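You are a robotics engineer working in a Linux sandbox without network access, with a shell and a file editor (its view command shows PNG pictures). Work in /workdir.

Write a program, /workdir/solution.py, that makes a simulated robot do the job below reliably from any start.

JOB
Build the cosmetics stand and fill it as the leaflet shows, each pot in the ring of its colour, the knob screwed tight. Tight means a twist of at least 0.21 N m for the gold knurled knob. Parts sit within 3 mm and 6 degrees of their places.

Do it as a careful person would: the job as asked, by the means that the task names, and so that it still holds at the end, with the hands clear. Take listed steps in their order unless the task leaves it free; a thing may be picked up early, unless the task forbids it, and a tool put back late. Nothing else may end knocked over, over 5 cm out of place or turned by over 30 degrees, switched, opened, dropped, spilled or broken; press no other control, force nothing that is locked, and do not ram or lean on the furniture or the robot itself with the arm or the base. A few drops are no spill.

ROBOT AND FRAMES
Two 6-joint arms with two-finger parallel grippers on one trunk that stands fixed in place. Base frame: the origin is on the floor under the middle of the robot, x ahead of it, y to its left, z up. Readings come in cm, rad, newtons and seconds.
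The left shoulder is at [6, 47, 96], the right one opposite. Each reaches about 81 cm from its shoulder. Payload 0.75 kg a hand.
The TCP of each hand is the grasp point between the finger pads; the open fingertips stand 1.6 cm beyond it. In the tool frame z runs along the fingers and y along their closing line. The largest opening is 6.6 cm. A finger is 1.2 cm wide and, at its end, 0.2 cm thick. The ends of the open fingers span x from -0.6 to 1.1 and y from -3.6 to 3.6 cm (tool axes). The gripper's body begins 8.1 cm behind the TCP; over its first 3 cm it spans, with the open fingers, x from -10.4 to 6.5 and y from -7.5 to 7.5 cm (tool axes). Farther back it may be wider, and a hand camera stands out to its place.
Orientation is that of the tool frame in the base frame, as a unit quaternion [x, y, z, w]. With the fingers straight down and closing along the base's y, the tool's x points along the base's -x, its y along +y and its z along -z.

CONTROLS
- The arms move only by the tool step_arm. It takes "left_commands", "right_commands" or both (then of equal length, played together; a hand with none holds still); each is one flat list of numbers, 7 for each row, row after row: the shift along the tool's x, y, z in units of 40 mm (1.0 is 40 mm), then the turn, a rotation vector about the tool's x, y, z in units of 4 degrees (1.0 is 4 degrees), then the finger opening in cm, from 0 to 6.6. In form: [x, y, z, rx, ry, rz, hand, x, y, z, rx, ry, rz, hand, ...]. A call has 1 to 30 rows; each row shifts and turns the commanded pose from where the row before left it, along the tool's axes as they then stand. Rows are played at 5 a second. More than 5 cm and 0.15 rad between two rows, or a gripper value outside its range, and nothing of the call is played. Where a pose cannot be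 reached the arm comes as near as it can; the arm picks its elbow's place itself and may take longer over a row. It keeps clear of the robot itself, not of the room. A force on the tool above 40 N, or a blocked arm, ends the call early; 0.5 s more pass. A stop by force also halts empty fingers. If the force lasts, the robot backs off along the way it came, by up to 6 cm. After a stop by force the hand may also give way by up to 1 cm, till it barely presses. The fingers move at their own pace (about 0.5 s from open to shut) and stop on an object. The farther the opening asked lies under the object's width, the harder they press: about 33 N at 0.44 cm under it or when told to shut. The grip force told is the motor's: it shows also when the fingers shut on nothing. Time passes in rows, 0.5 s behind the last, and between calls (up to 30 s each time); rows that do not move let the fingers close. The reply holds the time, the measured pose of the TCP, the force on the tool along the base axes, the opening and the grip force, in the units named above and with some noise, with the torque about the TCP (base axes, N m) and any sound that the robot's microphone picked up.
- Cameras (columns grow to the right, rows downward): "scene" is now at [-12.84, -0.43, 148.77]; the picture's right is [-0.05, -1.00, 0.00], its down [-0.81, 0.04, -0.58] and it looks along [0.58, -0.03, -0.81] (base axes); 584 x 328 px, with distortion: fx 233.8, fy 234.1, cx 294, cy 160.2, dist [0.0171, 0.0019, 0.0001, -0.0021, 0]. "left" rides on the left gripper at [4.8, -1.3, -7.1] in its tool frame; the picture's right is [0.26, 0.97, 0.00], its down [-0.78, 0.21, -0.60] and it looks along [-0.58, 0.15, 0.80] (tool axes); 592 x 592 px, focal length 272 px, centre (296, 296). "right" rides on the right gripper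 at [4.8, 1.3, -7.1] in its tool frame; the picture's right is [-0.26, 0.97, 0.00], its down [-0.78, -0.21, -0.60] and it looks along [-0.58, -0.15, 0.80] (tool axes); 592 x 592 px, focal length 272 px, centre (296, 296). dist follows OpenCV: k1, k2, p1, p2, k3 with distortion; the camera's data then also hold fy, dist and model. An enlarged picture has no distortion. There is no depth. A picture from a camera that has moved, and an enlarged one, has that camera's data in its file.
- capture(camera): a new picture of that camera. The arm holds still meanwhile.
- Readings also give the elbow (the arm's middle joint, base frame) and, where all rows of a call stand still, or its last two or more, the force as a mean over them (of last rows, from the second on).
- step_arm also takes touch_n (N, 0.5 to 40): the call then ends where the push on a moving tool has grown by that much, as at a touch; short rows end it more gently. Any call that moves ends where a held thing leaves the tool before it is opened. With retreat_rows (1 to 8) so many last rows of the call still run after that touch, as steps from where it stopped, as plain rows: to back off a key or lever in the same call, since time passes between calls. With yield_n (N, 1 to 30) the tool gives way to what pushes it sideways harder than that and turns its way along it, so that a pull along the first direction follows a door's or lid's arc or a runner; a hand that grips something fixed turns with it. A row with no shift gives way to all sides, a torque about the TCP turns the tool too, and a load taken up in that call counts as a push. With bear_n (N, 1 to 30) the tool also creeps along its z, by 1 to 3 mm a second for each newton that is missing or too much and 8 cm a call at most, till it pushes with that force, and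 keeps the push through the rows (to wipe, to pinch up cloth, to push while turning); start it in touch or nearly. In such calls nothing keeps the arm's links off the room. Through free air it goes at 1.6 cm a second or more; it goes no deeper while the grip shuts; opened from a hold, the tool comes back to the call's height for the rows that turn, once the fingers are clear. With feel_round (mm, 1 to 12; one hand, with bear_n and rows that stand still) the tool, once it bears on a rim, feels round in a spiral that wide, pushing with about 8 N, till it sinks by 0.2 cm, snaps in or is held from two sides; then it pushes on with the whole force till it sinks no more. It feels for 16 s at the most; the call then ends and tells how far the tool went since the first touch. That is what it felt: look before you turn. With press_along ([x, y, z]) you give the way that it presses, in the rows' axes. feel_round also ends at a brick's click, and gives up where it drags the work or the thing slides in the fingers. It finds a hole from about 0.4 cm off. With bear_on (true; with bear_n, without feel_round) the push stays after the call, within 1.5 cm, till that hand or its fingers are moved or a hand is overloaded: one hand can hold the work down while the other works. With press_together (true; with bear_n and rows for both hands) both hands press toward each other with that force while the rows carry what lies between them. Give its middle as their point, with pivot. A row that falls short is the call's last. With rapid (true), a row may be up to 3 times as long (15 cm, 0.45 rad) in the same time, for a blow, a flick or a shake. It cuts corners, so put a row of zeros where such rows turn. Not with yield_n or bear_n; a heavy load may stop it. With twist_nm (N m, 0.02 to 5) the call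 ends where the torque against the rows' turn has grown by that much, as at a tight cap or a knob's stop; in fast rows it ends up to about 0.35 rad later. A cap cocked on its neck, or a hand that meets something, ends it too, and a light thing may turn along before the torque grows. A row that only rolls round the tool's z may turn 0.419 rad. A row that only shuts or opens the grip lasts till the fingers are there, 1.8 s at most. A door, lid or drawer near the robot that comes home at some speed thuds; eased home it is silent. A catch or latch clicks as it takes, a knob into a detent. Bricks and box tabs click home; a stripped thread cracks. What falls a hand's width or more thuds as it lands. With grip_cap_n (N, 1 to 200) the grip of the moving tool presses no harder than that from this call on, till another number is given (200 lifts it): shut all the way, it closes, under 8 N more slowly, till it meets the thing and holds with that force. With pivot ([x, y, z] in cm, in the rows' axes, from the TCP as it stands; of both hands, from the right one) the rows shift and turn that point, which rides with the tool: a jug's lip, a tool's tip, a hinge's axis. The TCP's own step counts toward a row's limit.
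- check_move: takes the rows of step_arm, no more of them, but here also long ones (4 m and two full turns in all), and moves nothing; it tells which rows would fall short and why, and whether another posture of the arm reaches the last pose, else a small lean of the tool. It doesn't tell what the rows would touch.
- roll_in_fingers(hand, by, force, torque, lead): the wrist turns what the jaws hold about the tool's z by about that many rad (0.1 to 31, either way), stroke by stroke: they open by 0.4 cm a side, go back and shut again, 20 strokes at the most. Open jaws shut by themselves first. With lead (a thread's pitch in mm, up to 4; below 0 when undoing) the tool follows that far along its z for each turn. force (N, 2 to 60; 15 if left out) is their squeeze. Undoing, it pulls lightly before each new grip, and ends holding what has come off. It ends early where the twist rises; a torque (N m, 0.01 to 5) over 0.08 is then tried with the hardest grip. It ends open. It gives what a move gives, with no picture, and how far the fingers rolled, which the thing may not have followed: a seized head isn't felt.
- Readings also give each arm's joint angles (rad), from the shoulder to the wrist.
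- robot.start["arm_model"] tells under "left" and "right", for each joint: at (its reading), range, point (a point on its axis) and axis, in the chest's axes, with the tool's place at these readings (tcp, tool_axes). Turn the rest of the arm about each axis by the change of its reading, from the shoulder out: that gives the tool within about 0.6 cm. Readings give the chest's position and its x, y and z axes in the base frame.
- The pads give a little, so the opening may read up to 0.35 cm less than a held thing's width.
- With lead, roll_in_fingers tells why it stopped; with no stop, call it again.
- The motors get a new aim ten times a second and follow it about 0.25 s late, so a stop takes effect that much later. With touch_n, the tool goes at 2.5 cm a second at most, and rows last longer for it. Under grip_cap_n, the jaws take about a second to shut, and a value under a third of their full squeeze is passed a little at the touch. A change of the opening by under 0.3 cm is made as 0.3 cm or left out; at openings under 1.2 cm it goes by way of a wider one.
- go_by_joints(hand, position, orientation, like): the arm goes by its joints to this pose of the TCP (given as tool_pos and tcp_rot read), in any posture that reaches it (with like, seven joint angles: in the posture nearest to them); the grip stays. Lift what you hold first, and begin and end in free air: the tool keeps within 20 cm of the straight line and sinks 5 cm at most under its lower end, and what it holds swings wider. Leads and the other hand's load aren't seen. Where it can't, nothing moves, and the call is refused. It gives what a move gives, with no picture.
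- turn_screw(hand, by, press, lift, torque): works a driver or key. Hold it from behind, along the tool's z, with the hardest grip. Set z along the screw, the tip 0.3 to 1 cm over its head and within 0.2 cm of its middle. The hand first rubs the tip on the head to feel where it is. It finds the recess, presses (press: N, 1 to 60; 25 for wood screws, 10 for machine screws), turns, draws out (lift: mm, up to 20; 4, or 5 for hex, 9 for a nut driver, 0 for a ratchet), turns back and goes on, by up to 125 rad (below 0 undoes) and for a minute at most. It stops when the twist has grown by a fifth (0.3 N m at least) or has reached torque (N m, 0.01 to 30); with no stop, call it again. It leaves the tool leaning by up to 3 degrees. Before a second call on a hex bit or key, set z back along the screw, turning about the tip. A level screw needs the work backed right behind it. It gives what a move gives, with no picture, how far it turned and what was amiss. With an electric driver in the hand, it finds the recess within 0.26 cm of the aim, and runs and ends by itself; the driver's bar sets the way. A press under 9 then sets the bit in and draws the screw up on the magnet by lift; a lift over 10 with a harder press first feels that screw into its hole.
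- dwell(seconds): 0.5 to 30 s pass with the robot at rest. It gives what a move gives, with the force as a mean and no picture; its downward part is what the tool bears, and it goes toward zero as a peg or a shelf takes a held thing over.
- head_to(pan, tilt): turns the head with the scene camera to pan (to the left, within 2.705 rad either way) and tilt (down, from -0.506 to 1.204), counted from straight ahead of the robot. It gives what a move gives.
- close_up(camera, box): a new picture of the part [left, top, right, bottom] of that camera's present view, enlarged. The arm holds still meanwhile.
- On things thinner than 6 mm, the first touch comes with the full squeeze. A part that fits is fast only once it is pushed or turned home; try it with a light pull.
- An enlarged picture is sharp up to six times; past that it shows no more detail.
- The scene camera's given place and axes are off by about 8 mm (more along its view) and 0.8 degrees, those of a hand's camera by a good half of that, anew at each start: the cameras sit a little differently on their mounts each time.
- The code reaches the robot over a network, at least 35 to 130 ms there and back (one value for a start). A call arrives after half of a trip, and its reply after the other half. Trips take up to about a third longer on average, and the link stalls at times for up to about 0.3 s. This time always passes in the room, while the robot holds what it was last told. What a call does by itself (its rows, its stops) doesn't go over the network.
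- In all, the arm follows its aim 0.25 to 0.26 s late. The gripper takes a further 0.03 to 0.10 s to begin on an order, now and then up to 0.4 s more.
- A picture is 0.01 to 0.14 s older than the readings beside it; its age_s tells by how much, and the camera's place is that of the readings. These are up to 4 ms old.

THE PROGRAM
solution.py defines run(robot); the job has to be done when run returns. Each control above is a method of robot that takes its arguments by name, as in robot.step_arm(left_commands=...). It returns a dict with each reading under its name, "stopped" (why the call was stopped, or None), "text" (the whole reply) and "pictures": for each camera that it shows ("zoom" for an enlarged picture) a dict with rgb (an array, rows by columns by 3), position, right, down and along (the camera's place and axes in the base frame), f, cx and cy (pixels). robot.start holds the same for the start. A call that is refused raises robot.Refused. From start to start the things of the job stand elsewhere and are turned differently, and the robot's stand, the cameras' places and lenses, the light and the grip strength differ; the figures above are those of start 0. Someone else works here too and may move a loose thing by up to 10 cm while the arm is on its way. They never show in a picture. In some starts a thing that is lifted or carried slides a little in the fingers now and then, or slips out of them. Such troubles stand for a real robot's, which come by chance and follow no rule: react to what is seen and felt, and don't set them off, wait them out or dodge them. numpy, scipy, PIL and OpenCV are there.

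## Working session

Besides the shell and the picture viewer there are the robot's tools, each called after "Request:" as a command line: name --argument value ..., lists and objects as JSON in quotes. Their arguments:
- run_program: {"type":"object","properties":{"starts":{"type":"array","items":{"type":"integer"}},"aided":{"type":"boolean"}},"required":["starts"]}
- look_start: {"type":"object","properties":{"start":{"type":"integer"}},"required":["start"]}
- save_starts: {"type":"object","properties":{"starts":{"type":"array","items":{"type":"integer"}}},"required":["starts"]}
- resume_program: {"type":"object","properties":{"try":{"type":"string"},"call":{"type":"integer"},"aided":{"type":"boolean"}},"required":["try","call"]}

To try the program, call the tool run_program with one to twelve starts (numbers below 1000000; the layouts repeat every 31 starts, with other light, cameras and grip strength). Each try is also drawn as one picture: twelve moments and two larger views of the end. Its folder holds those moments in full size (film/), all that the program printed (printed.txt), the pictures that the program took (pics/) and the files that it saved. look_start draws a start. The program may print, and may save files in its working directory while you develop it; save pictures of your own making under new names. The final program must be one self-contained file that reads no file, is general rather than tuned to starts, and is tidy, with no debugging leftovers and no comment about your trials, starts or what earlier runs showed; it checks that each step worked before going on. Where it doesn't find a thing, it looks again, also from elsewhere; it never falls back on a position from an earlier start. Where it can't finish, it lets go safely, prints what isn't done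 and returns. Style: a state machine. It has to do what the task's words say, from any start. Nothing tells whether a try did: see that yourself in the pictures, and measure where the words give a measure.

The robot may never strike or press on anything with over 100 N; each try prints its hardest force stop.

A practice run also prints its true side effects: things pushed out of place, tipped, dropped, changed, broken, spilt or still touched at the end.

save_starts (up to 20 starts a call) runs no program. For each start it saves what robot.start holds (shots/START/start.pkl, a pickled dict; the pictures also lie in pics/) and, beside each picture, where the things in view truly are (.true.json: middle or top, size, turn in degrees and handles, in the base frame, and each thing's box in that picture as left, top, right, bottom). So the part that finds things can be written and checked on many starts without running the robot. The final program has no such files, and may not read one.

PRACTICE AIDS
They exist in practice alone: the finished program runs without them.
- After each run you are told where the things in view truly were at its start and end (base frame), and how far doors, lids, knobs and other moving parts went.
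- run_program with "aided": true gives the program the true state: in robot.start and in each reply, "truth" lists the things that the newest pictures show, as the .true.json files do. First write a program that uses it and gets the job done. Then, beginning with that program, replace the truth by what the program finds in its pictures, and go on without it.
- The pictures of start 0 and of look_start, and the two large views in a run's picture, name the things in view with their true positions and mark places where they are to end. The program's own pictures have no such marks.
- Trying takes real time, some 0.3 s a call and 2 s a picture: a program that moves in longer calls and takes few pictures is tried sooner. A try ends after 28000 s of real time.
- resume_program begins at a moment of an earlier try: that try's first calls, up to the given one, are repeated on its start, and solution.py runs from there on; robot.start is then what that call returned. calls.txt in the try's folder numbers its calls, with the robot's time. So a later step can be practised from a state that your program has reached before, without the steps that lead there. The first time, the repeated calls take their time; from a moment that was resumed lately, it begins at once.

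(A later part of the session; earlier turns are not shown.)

```bash
cd /workdir; cat src/e_arm.py
```

```text
# ------------------------------------------------------------------ arms

class Trouble(Exception):
    """A step did not work as planned."""


class Linkage:
    """Kinematics and bulk of one arm; joint angles are counted alike on both sides."""

    UPPER, CRANK, FORE, HAND = np.hypot(30, 6), np.arctan2(6, 30), 30.0, 19.97
    REACH = 59.0
    LOW = np.array([-2.0, -1.60, 0.15, -2.6, 0.25, -2.9])
    HIGH = np.array([2.0, 1.20, 2.80, 2.6, 2.05, 2.9])

    def __init__(self, hand, chest):
        self.hand, self.base = hand, shift(*np.add(chest, (6, 47 * hand, 0)))
        self.finger = np.array([(x, r + 0.05 * (FINGERTIP - z), z, r)
                                for z in (1.45, 1.0, 0.4, -0.3, -1.1, -2.0, -3.0, -4.2, -5.5, -7.0)
                                for r in [np.interp(z, (-4, 1.6), (1.05, 0.13))]
                                for half in [np.interp(z, (-6, -5, 1.6), (2.0, 2.7, 0.6)) - r]
                                for x in np.linspace(-half, half, 4 if z > -2.5 else 3)])
        self.palm = np.array([(x, y, -9.3, 1.7) for x in (-1.2, 1.2) for y in np.linspace(-6.2, 6.2, 7)]
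                             + [(-1.4, y, -12.0, 3.1) for y in (-1.5, 1.5)]
                             + [(x, y, -12.3, 2.6) for x in (-5.5, -7.5, -9.5) for y in (-1, 1)]
                             + [(3.5, -1.4 * hand, -9.0, 1.5), (5.4, -1.45 * hand, -7.9, 1.8), (0, 0, -16, 3.8)])

    def chain(self, q):
        """The tool's pose, and the places of wrist and elbow."""
        waist = self.base[:3, :3] @ rot_z(q[0])
        elbow = self.base[:3, 3] + waist @ rot_y(q[1] + self.CRANK)[:, 2] * self.UPPER
        fore = waist @ rot_y(q[1] + q[2])
        wrist = elbow + fore[:, 2] * self.FORE
        rot = fore @ rot_z(q[3]) @ rot_y(q[4]) @ rot_z(q[5])
        return pose(rot, wrist + rot[:, 2] * self.HAND), wrist, elbow

    def tool(self, q):
        return self.chain(q)[0]

    def wrist(self, tools):
        """The wrist's place, counted from the shoulder."""
        return (tools[..., :3, 3] - tools[..., :3, 2] * self.HAND - self.base[:3, 3]) @ self.base[:3, :3]

    def posture(self, tools):
        """The joint angles for each tool pose, with the wrist bent forward."""
        w = self.wrist(tools)
        span = np.linalg.norm(w, axis=-1)
        waist = np.arctan2(w[..., 1], w[..., 0])
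        bend = np.arccos(np.clip((span ** 2 - self.UPPER ** 2 - self.FORE ** 2) / (2 * self.UPPER * self.FORE), -1, 1))
        upper = np.arccos(w[..., 2] / span) - np.arctan2(self.FORE * np.sin(bend), self.UPPER + self.FORE * np.cos(bend))
        cw, sw, cp, sp = np.cos(waist), np.sin(waist), np.cos(upper + bend), np.sin(upper + bend)
        fore = np.stack([np.stack(axis, -1) for axis in
                         ((cw * cp, sw * cp, -sp), (-sw, cw, 0 * sw), (cw * sp, sw * sp, cp))], -2)
        r = fore @ self.base[:3, :3].T @ tools[..., :3, :3]
        return np.stack([waist, upper - self.CRANK, bend + self.CRANK, np.arctan2(r[..., 1, 2], r[..., 0, 2]),
                         np.arccos(np.clip(r[..., 2, 2], -1, 1)), np.arctan2(r[..., 2, 1], -r[..., 2, 0])], -1)

    def arc(self, start, end, share):
        """A tool pose on the way between two, with the wrist on a smooth curve round the waist's axis."""
        (xa, ya, za), (xb, yb, zb) = self.wrist(start), self.wrist(end)
        flat, rot = complex(xa, ya) ** (1 - share) * complex(xb, yb) ** share, blend(start, end, share)[:3, :3]
        return pose(rot, apply(self.base, (flat.real, flat.imag, za + share * (zb - za))) + rot[:, 2] * self.HAND)

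    def reaches(self, tools, spare=0.0):
        q = self.posture(tools)
        within = ((q > self.LOW + 0.1 * spare) & (q < self.HIGH - 0.1 * spare)).all(-1)
        return within & (np.linalg.norm(self.wrist(tools), axis=-1) < self.REACH - spare)

    def fingers(self, opening):
        """Balls (middle and radius) that fill the fingers, in the tool's frame."""
        one = self.finger + (0, opening / 2, 0, 0)
        return np.r_[one, one * (1, -1, 1, 1)]

    def bulk(self, q, opening, load=()):
        """Balls that fill the forearm, the gripper and its load, in the base frame."""
        tool, wrist, elbow = self.chain(q)
        hand = np.r_[self.fingers(opening), self.palm, np.reshape(load, (-1, 4))]
        fore = np.c_[np.linspace(wrist, elbow, 6), np.full(6, 4.3)]
        return np.r_[np.c_[apply(tool, hand[:, :3]), hand[:, 3]], fore]


class Arm(Linkage):
    """One arm with its gripper and camera. Poses are true ones; `read` is the arm as its motors tell it."""

    OPEN, EMPTY = 6.6, 0.15
    SAG = np.array([0, 0.015, 0.010, 0, 0, 0])
    BACK_OFF = np.array([0.009, 0.032, 0.018, 0, 0, 0])
    STROKE = 2.7          # how far the last joint turns either way
    SLACK = 1.0           # how far the command has to rise before a hand that came down follows
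    WAIST_PLAY = 0.004    # how far the waist's command has to turn back before the waist follows

    def __init__(self, robot, side, chest):
        super().__init__(1 if side == "left" else -1, chest)
        self.robot, self.side, self.read = robot, side, Linkage(self.hand, chest)
        self.offsets, self.mount_error, self.mount, self.lens = np.zeros(6), np.eye(4), None, None
        self.take_readings(robot.start)
        self.aim, self.opening, self.waist_way = self.read_pose, self.OPEN, 1
        self.park = self.posture(pose(rot_y(np.pi), (24, 39 * self.hand, 109)))

    def take_readings(self, reply):
        turn, place, self.width, torque = (reply[f"{self.side}_{name}"]
                                           for name in ("tcp_rot", "tool_pos", "gripper_width", "wrist_torque"))
        self.read_pose = pose(Rotation.from_quat(turn).as_matrix(), place)
        self.twist = -self.read_pose[:3, 2] @ torque

    def find_mount(self):
        """Notes where the readings put the camera on the resting hand."""
        self.call("dwell", seconds=1.0)
        before = self.read_pose
        self.lens = self.robot.capture(camera=self.side)["pictures"][self.side]
        self.call("dwell", seconds=0.5)
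        self.mount = inverse(blend(before, self.read_pose, 0.5)) @ camera_pose(self.lens)

    @property
    def joints(self):
        return self.read.posture(self.read_pose) + self.offsets

    @property
    def pose(self):
        return self.tool(self.joints)

    def aim_for(self, true):
        """The command for a true pose, if the joints give way as they do now."""
        return self.read.tool(self.posture(true) - self.joints + self.read.posture(self.aim))

    def as_read(self, move):
        return self.read_pose[:3, :3] @ self.pose[:3, :3].T @ move

    def screen(self):
        """The fingers, as they hide things from the hand's own camera."""
        return Shape(self.fingers(self.width)), self.pose

    def look(self, points=None, margin=0.0):
        """A view of the hand's camera: the whole picture, or enlarged round some points."""
        box = None
        if points is not None:
            local = apply(inverse(self.pose @ self.mount_error @ self.mount), points)
            depth = np.maximum(local[:, 2:], 2.0)
            pixels = self.lens["f"] * local[:, :2] / depth + (self.lens["cx"], self.lens["cy"])
            whole = self.lens["rgb"].shape[0]
            size = max(np.ptp(pixels, axis=0).max() + 2 * margin * self.lens["f"] / depth.min(), whole / 4)
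            if size < 0.85 * whole:
                corner = ((pixels.min(0) + pixels.max(0) - size) / 2).clip(0, whole - size - 0.1)
                box = np.r_[corner, corner + size].round(1).tolist()
        if box:
            view = View(self.robot.close_up(camera=self.side, box=box)["pictures"]["zoom"])
        else:
            view = View(self.robot.capture(camera=self.side)["pictures"][self.side])
        self.read_pose = view.pose @ inverse(self.mount)
        view.pose = self.pose @ self.mount_error @ self.mount
        return view

    def call(self, control, **arguments):
        try:
            reply = getattr(self.robot, control)(**arguments)
        except self.robot.Refused as refusal:
            self.aim = self.read_pose
            raise Trouble(f"the {self.side} arm refused a move: {refusal}")
        self.take_readings(reply)
        return reply

    def play(self, aims, **options):
        """Steps the command through these poses, one row each."""
        for first in range(0, len(aims), 30):
            rows = []
            for aim in aims[first:first + 30]:
                step = inverse(self.aim) @ aim
                move, turn = (step[:3, 3] / 4).round(3), (vector_of(step[:3, :3]) / (4 * DEG)).round(3)
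                self.aim = self.aim @ pose(rot_of(turn * 4 * DEG), move * 4)
                rows += [*move.tolist(), *turn.tolist(), float(self.opening)]
            reply = self.call("step_arm", **{f"{self.side}_commands": rows}, **options)
            if reply["stopped"]:
                self.aim = self.read_pose
                raise Trouble(f"the {self.side} arm stopped: {reply['stopped']}")

    @staticmethod
    def paced(path, shift_step, turn_step):
        """Poses along a path (a function of the share of the way), at most these steps apart, easing in and out."""
        shares = np.linspace(0, 1, 25)
        poses = [path(share) for share in shares]
        steps = np.array([step_between(a, b, a[:3, 3]) for a, b in zip(poses, poses[1:])])
        sizes = np.maximum(np.linalg.norm(steps[:, :3], axis=1) / shift_step, np.linalg.norm(steps[:, 3:], axis=1) / turn_step)
        way = np.r_[0, np.cumsum(sizes + 1e-6)]
        speeds = np.ones(int(way[-1]) + (3 if way[-1] > 2 else 1))
        if len(speeds) > 3:
            speeds[[0, 1, -2, -1]] = 0.3, 0.7, 0.7, 0.3
        return [path(share) for share in np.interp(np.cumsum(speeds) / speeds.sum() * way[-1], way, shares)]

    def renew_aim(self):
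        """Gives a free hand its pose as a new command, if it has come to rest far off the one that was reckoned."""
        distance, angle = apart(self.aim, self.read_pose)
        if distance > 1.8 or angle > 2.5 * DEG:
            with suppress(Trouble):
                self.swing(self.read.posture(self.read_pose) - self.SAG)

    def travel(self, postures):
        """Goes through these postures, with all joints moving evenly between them."""
        self.renew_aim()
        aims, here = [], self.read.posture(self.aim)
        for q in postures:
            there = q - self.offsets - self.SAG
            aims += self.paced(lambda share: self.read.tool(here + share * (there - here)), 4.4, 0.13)
            here = there
        self.play(aims)
        if norm(self.pose[:3, 3] - self.tool(postures[-1])[:3, 3]) > 4:
            self.aim = self.read_pose
            raise Trouble(f"the {self.side} arm fell short")

    def glide(self, *moves, step=1.5, **options):
        """Shifts the tool along straight lines."""
        aims = [self.aim]
        for move in map(self.as_read, moves):
            start = aims[-1]
            aims += self.paced(lambda share: shift(*move * share) @ start, step, 1.0)
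        self.play(aims[1:], **options)

    def sidle(self, aside, down, step):
        """Shifts the tool down and a little aside; where the waist has to turn back, its play is taken up."""
        around = np.cross(UP, (self.pose - self.base)[:3, 3])
        if self.waist_way * aside @ unit(around) < -0.04:
            self.waist_way = -self.waist_way
            aside = aside + around * self.waist_way * self.WAIST_PLAY
        self.glide(aside - UP * down, step=step)

    def draw(self, move, step=1.0):
        """Shifts the tool by at least about this much, however far its command lies the other way."""
        way, goal = unit(move), self.pose[:3, 3] + move
        for _ in range(5):
            short = (goal - self.pose[:3, 3]) @ way
            if short > 0.3:
                self.glide(way * (short + 0.6 * self.SLACK), step=step)

    def steer(self, target, step):
        """Moves and turns the tool along an arc to a pose."""
        start = self.pose
        self.play(self.paced(lambda share: self.aim_for(self.arc(start, target, share)), step, 0.05 * step))
        if apart(self.pose, target)[1] > 12 * DEG:
            self.aim = self.read_pose
            raise Trouble(f"the {self.side} arm fell short")

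    def settle(self, frame, target, play, onward=-UP, rounds=6):
        """Brings a frame that rides with the tool to a target pose, and tells whether it is within the play.

        The joints stick, so each try comes from the same side, the one from which the tool is to go onward.
        """
        self.renew_aim()
        tool = target @ inverse(frame)
        turns_back = self.posture(shift(*onward) @ tool) - self.posture(tool) < (-0.001, -np.inf, -0.003, 0, 0, 0)
        back_off = np.where(turns_back, -self.BACK_OFF, self.BACK_OFF)
        self.waist_way = np.sign(back_off[0])
        for done in range(rounds + 1):
            here = self.pose @ frame
            miss = step_between(here, target, here[:3, 3])
            square = norm(miss[3:]) < 0.6 * DEG or done > 2
            near = norm(miss[:3] @ target[:3, :3] / play) < 1
            if done == rounds or done and square and near:
                return near
            if square:
                aim = shift(*self.as_read(miss[:3]) * (0.75 if done > 1 else 1)) @ self.aim
            else:
                aim = self.aim_for(tool)
            q = self.read.posture(aim)
            back = shift(*self.read.chain(q - back_off)[1] - self.read.chain(q)[1]) @ aim
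            start = self.aim
            away = self.paced(lambda share: blend(start, back, share), 2.0, 0.08)
            self.play([*(away if len(away) > 1 else [blend(start, back, 0.5), back]), blend(back, aim, 0.5), aim, aim])

    def tries(self, aims, **options):
        """Plays rows that may well end early, and tells whether they run to their end."""
        try:
            self.play(aims, **options)
        except Trouble:
            return False
        if "bear_n" in options:
            self.aim = self.read_pose
        return True

    def feel(self, width, force):
        """Presses what the hand holds down, and feels round for a hole in a spiral of this width in mm."""
        self.tries([self.aim] * 2, bear_n=force, feel_round=width, press_along=(-self.pose[2, :3]).round(3).tolist())

    def roll(self, angle, pace=0.41, **options):
        """Turns the last joint to an angle, and tells whether it gets there."""
        turn = angle - self.read.posture(self.aim)[5]
        return self.tries([self.aim @ spin(a) for a in np.linspace(0, turn, int(abs(turn) / pace) + 2)[1:]], **options)

    def grip(self, opening, **options):
        self.opening = opening
        self.play([self.aim], **options)

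    def swing(self, q):
        """Goes by the joints to a posture."""
        aim = self.read.tool(q)
        signs = np.array([-self.hand, 1, 1, -self.hand, 1, -self.hand])
        reply = self.call("go_by_joints", hand=self.side, position=aim[:3, 3].tolist(),
                          orientation=Rotation.from_matrix(aim[:3, :3]).as_quat().tolist(),
                          like=np.insert(q * signs, 2, 0).tolist())
        self.aim = self.read_pose if reply["stopped"] else aim
        if reply["stopped"]:
            raise Trouble(f"the {self.side} arm stopped: {reply['stopped']}")

    def stow(self):
        """Goes to the parking posture without knowing the room: folded close when it starts on the outer side."""
        q = self.joints
        if q[0] * self.hand > -0.1:
            folded = np.array([q[0], -0.87, 1.9, 0, 1.95, np.pi / 2 * self.hand])
            self.swing(folded)
            self.swing(np.r_[self.park[0], folded[1:]])
        elif self.pose[2, 3] < self.tool(self.park)[2, 3] - 3:
            self.swing(np.minimum(q + (0, -0.22, 0, 0, 0.22, 0), self.HIGH))
        self.swing(self.park)


class Head:
    """The scene camera, which stays turned to the table."""

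    def __init__(self, robot, pan):
        self.robot, self.correction = robot, np.eye(4)
        robot.head_to(pan=pan, tilt=0.9)
        self.whole = View(robot.capture(camera="scene")["pictures"]["scene"])

    def look(self, points, columns=1, rows=1):
        """A view round some points, stitched from enlarged pictures."""
        pixels = self.whole.project(apply(inverse(self.correction), points))[0]
        low, high = pixels.min(0).clip(0, self.whole.size - 20), pixels.max(0).clip(20, self.whole.size)
        tile, tiles = (high - low) / (columns, rows), []
        for at in np.ndindex(columns, rows):
            box = np.r_[(low + tile * at - 3).clip(0), np.minimum(low + tile * at + tile + 3, self.whole.size)]
            tiles.append(self.robot.close_up(camera="scene", box=box.tolist())["pictures"]["zoom"])
        view = View(stitched(tiles))
        view.pose = self.correction @ view.pose
        return view
```

```bash
cd /workdir; cat src/c_parts.py
```

```text
# ------------------------------------------------------------------ the parts
# A part's frame stands at the middle of its base, with z up its axis.

TABLE, MAT = 74.0, 75.0
MAT_HALF = np.array([15.45, 38.95])
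RACKS = np.array([(8.6, y, 0) for y in (-15.0, -19.0, -23.0, -27.0)])
RAILS = np.array([-2.2, 16.0, 0.7])
RING_CIRCLE, SOCKET_CIRCLE = 5.7, 5.0
PLATE, SQUARE_TOP, POST_TOP = 0.99, 10.19, 20.58
DIVIDER_MIDDLE = 5.24
FINGERTIP = 1.6


def diagonal(k, radius):
    return rot_z((k + 0.5) * np.pi / 2)[:2, 0] * radius


def add_pan(s, inner, outer, plate, rim, under=0.0, bore=0.0):
    s.tube(bore, outer - under, 0, plate, outline=False)
    s.tube(inner, outer, under, rim)
    for r, z in ((outer, rim), (inner, rim), (inner, max(plate, 0.5)), (outer, under)):
        s.circle(r, z)


def add_ring(s, inner, outer, low, high, at=(0, 0), chamfer=0.1):
    s.tube(inner, outer, low, high - chamfer, at)
    s.tube(inner + chamfer, outer, low, high, at, outline=False)
    for r, z in ((outer, high), (outer, low), (inner, low), (inner + chamfer, high), (inner, high - chamfer)):
        s.circle(r, z, at)


def add_square_hub(s, low, high):
    s.box((-1.3, -1.3, low), (1.3, 1.3, high))
    s.square(0.655, high)


def ring_points(k):
    """Points on top of one of the foot's coloured rings."""
    a = np.linspace(0, 2 * np.pi, 40)
    return np.c_[diagonal(k, RING_CIRCLE) + 2.27 * np.c_[np.cos(a), np.sin(a)], np.full(40, 1.59)]


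def pan_shape():
    """What of the foot looks the same however it is turned."""
    s = Shape()
    add_pan(s, 9.2, 9.5, PLATE, 2.08, 0.28)
    return s


def foot_shape():
    s = pan_shape()
    for k in range(4):
        add_ring(s, 2.064, 2.4, PLATE, 1.59, diagonal(k, RING_CIRCLE))
        for side in (1, -1):
            s.box((8.32, side * 0.255, PLATE), (9.12, side * 0.54, 1.96), k, "top side")
    s.box((-0.478, -0.478, PLATE), (0.478, 0.478, SQUARE_TOP))
    s.tube(0, 0.426, SQUARE_TOP, 18.59)
    s.tube(0, 0.398, 18.59, POST_TOP - 0.13)
    s.tube(0, 0.3, 18.59, POST_TOP, outline=False)
    for r, z in ((0.426, 18.59), (0.398, POST_TOP - 0.13), (0.3, POST_TOP)):
        s.circle(r, z)
    s.paint("white", (2.0, PLATE), (9.0, PLATE))
    return s


def column_shape():
    s = Shape()
    add_square_hub(s, 0, 7.0)
    for k in range(4):
        for side in (1, -1):
            s.box((1.3, side * 0.244, 0), (1.99, side * 0.549, 7.0), k)
    s.paint("white", (0.85, 7.0), (1.2, 7.0))
    return s


def pot_shape(colour):
    s = Shape()
    s.tube(0, 2.0, 0, 4.08)
    s.tube(0, 1.85, 0, 4.2, outline=False)
    for r, z in ((2.0, 0.05), (2.0, 1.0), (2.0, 2.32), (2.0, 2.87), (1.85, 4.2)):
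        s.circle(r, z)
    s.paint(colour, (0.5, 4.2), (1.8, 4.2))
    s.paint(colour, (2.0, 2.5), (2.0, 4.0))
    return s


def divider_shape():
    s = Shape()
    s.box((-3.8, -0.2, 0), (3.8, 0.2, 6.0))
    s.paints.append(("pale", np.array(list(product(np.linspace(-3.3, 3.3, 7), (-0.2, 0.2), (3.5, 4.5, 5.5, 6.0))))))
    return s


def tray_shape():
    s = Shape()
    add_pan(s, 6.93, 7.2, 0.5, 1.0, 0.2, 0.6)
    for k in range(4):
        add_ring(s, 1.04, 1.345, 0.5, 2.1, diagonal(k, SOCKET_CIRCLE))
    add_square_hub(s, 0.5, 2.6)
    s.paint("white", (2.0, 0.5), (6.8, 0.5))
    return s


def lipstick_shape():
    s = Shape()
    s.tube(0, 1.0, 0, 7.1)
    s.tube(0, 0.89, 0, 7.2, outline=False)
    for r, z in ((1.0, 0), (1.0, 2.6), (0.89, 7.2)):
        s.circle(r, z)
    s.paint("gold", (1.0, 0.2), (1.0, 2.4))
    s.paint("red", (1.0, 2.8), (1.0, 7.1))
    return s


def spacer_shape():
    s = Shape()
    add_ring(s, 0.47, 1.1, 0, 6.6)
    s.paint("gold", (1.1, 0.1), (1.1, 6.5))
    return s


def washer_shape():
    s = Shape()
    add_ring(s, 0.44, 1.2, 0, 0.4, chamfer=0.07)
    s.paint("white", (0.65, 0.4), (1.05, 0.4))
    return s


def dish_shape():
    s = Shape()
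    add_pan(s, 5.045, 5.305, 0.39, 1.39, 0.48, 0.47)
    add_ring(s, 0.47, 1.3, 0.39, 1.59)
    s.paint("pink", (1.7, 0.6), (4.85, 0.6))
    return s


def knob_shape():
    s = Shape()
    s.tube(0, 1.0, 0, 1.0)
    s.tube(0, 1.5, 1.0, 2.2)
    s.tube(0, 1.1, 2.2, 2.6, outline=False)
    for r, z in ((1.0, 0), (1.5, 1.0), (1.5, 2.2), (1.1, 2.6)):
        s.circle(r, z)
    s.paint("gold", (1.5, 1.05), (1.5, 2.15))
    s.paint("gold", (1.45, 2.25), (0.9, 2.6))
    return s


def mat_shape():
    s = Shape()
    s.box((*-MAT_HALF, TABLE - MAT), (*MAT_HALF, 0), edges="top")
    return s


def racks_shape():
    """The dividers' racks, in the mat's frame."""
    s = Shape()
    for middle, y, _ in RACKS:
        for x in (middle - 2.65, middle + 2.65):
            for side in (1, -1):
                s.box((x - 0.55, y + side * 0.25, 0), (x + 0.55, y + side * 0.55, 1.5), edges="")
    return s


def rails_shape():
    """The rails that bear the washer, in its frame."""
    s = Shape()
    for side in (1, -1):
        s.box((side * 0.55, -1.9, -RAILS[2]), (side * 0.85, 1.9, 0), edges="")
    return s


def block(a, b):
    s = Shape()
    s.box(a, b, edges="")
    return s


def room_shapes():
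    """The table, the walls of its alcove and the room that the leaflet takes, in the mat's frame."""
    return [block((-22.5, -62, -9), (49, 62, TABLE - MAT)), block((-22.5, -75, -9), (60, -61.5, 150)),
            block((-60, 61.5, -9), (60, 75, 150)), block((21, -36, -1), (49, 24, 30))]


def platform_shape():
    """The robot's own platform, in the base frame."""
    return block((-30, -60, 70), (17.5, 60, 83))


@dataclass(eq=False)
class Grip:
    """A way to hold a part: the tool's pose in the part's frame, and the part's width there."""
    tool: np.ndarray
    width: float
    cost: float


def grips(width, height, bite, tilts, x=0.0, about=0.0, roll=0.0, cost=0.0):
    """Grips that cross the part's axis at a height, a bite behind the fingertips; the first tilt is the best."""
    return [Grip(shift(x, 0, height) @ spin(about * DEG) @ pose(rot_y(np.pi - t * DEG)) @ spin(roll * DEG)
                 @ shift(z=bite - FINGERTIP), width, cost + 0.3 * k) for k, t in enumerate(tilts)]


def flat_on_pads(hold):
    """The nearest pose in the tool's frame in which a part's middle plane lies between the pads."""
    across = hold[:3, 1] * np.sign(hold[1, 1])
    return pose(turn_onto(across, (0, 1, 0)) @ hold[:3, :3], hold[:3, 3] * (1, 0, 1))


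@dataclass
class Guide:
    """What a part enters on its way down to its seat."""
    top: float            # its height over the foot's base
    x: float = 0.0        # where on its x axis the part enters it
    room: float = 0.0     # how far along that axis the part keeps from its seat meanwhile


@dataclass(eq=False)
class Kind:
    name: str
    shape: Shape
    folds: int            # turns about its axis that leave it the same; 0 for a round part
    colour: str
    patch: tuple          # the height and the radius of what has that colour
    level: float          # the height of its seat on the stand
    guides: list
    grips: list
    can_lie: bool = False
    drop: float = 0.0     # how far over its seat it is let go
    squeeze: float = 200  # the hardest grip, in N, that it is given
    play: tuple = (0.07, 0.07, 0.4)   # how near the hand has to bring it over a guide

    @property
    def radius(self):
        return float(self.shape.bounds[1, 0])

    @property
    def half_width(self):
        return float(self.shape.bounds[1, 1])

    @property
    def height(self):
        return float(self.shape.bounds[1, 2])

    @property
    def middle(self):
        return UP * min(self.height / 2, self.patch[0])

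    @property
    def turns(self):
        return TURNS[::len(TURNS) // (self.folds or len(TURNS))]

    @property
    def depth(self):
        """How far it goes down from the first guide to its seat."""
        return self.guides[0].top - self.level

    @property
    def misses(self):
        """Poses, in its seat's frame, in which one of its ends stands beside its guide."""
        return [shift(guide.x) @ spin(turn) @ shift(-guide.x) for guide in self.guides if guide.x for turn in (-7 * DEG, 7 * DEG)]

    @cached_property
    def outline(self):
        """Some points all over it."""
        return self.shape.marks[::max(len(self.shape.marks) // 110, 1), :3]

    def turned_like(self, place, other):
        """A pose that is the same as place to this part, turned about its axis to be nearest to another."""
        turn = yaw_of(inverse(place) @ other)
        return place @ spin(turn - wrap(turn, 2 * np.pi / self.folds) if self.folds else turn)


TURNS = np.array([spin(a * DEG) for a in range(0, 360, 15)])
LYING = (55, 45, 62, -45, -55, 75, 90, -90, 110, -110, 125, -125)
ROUND_POST, SQUARE_POST = Guide(POST_TOP), Guide(SQUARE_TOP)
RING, SOCKET, GROOVE, LUGS = Guide(1.59), Guide(10.09), Guide(7.99, -3.5, 0.05), Guide(2.08, 3.5, -0.2)
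FOOT = Kind("foot", foot_shape(), 4, "white", (1.0, 8.0), 0, [],
            grips(0.8, 19.2, 1.3, (30, 15, 45, 0, 58)) + grips(0.8, 20.2, 0.5, (15, 0, 30, 45), cost=2))
PUSHES = [grip for about in (0, 25, -25, 50, -50)
          for grip in grips(0.0, 0.95, 0.0, (40, 50, 30, 60), x=-10.6, about=about, cost=abs(about) / 50)]
COLUMN = Kind("column", column_shape(), 4, "white", (7.0, 1.6), PLATE, [ROUND_POST, SQUARE_POST],
              grips(3.98, 5.5, 1.6, (57, 65, 73)) + grips(3.68, 5.5, 1.9, (57, 65, 73), about=45, cost=1.5)
              + grips(3.98, 5.5, 1.2, (30,) + LYING, cost=3), True)
POTS = [Kind(f"{colour} pot", pot_shape(colour), 0, colour, (3.8, 1.9), PLATE, [RING],
             grips(4.0, 3.2, 1.2, (30, 20, 42, 10, 52)) + grips(4.0, 2.7, 0.8, LYING, cost=2)
             + [grips(4.2, 2.1, 0.8, (90,), roll=roll, cost=6)[0] for roll in (90, -90)], True, squeeze=3.5)
        for colour in ("blue", "purple", "green", "yellow")]
DIVIDER = Kind("divider", divider_shape(), 2, "pink", (6.0, 1.0), PLATE, [GROOVE, LUGS],
               grips(0.4, 4.9, 1.4, (40, 50, 32, 60), x=-1.8) + grips(0.4, 5.1, 1.2, (40, 50, 60), x=-2.7, cost=2),
               play=(0.07, 0.025, 0.4))
TRAY = Kind("tray", tray_shape(), 4, "white", (0.5, 6.0), 7.99, [ROUND_POST, SQUARE_POST],
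            grips(2.6, 1.95, 0.9, (35, 42, 28, 50)))
LIPSTICK = Kind("lipstick", lipstick_shape(), 0, "red", (4.9, 1.6), 8.49, [SOCKET],
                grips(2.0, 5.8, 1.3, (35, 25, 45, 12, 55, 65)) + grips(2.0, 5.2, 0.45, LYING, cost=2), True, squeeze=12)
SPACER = Kind("spacer", spacer_shape(), 0, "gold", (3.3, 1.8), 10.59, [ROUND_POST],
              grips(2.2, 5.5, 1.3, (35, 45, 25, 55, 65, 75)) + grips(2.2, 5.0, 0.5, LYING, cost=2), True)
DISH = Kind("dish", dish_shape(), 0, "pink", (0.6, 4.8), 17.19, [ROUND_POST],
            grips(2.6, 1.4, 0.45, (28, 20, 36, 45, 52)))
WASHER = Kind("washer", washer_shape(), 0, "white", (0.4, 1.1), 18.79, [ROUND_POST],
              grips(2.4, 0.2, 0.3, (20, 10, 30, 40)), drop=0.7)
KNOB = Kind("knob", knob_shape(), 0, "gold", (1.8, 1.4), 19.19, [ROUND_POST],
            grips(3.0, 1.6, 0.9, (0,)) + grips(3.0, 1.6, 0.7, (30, 42, 52), cost=1), drop=0.8)
LEAFLET = [[COLUMN], POTS, [DIVIDER] * 4, [TRAY], [LIPSTICK] * 4, [SPACER], [DISH], [WASHER], [KNOB]]
```

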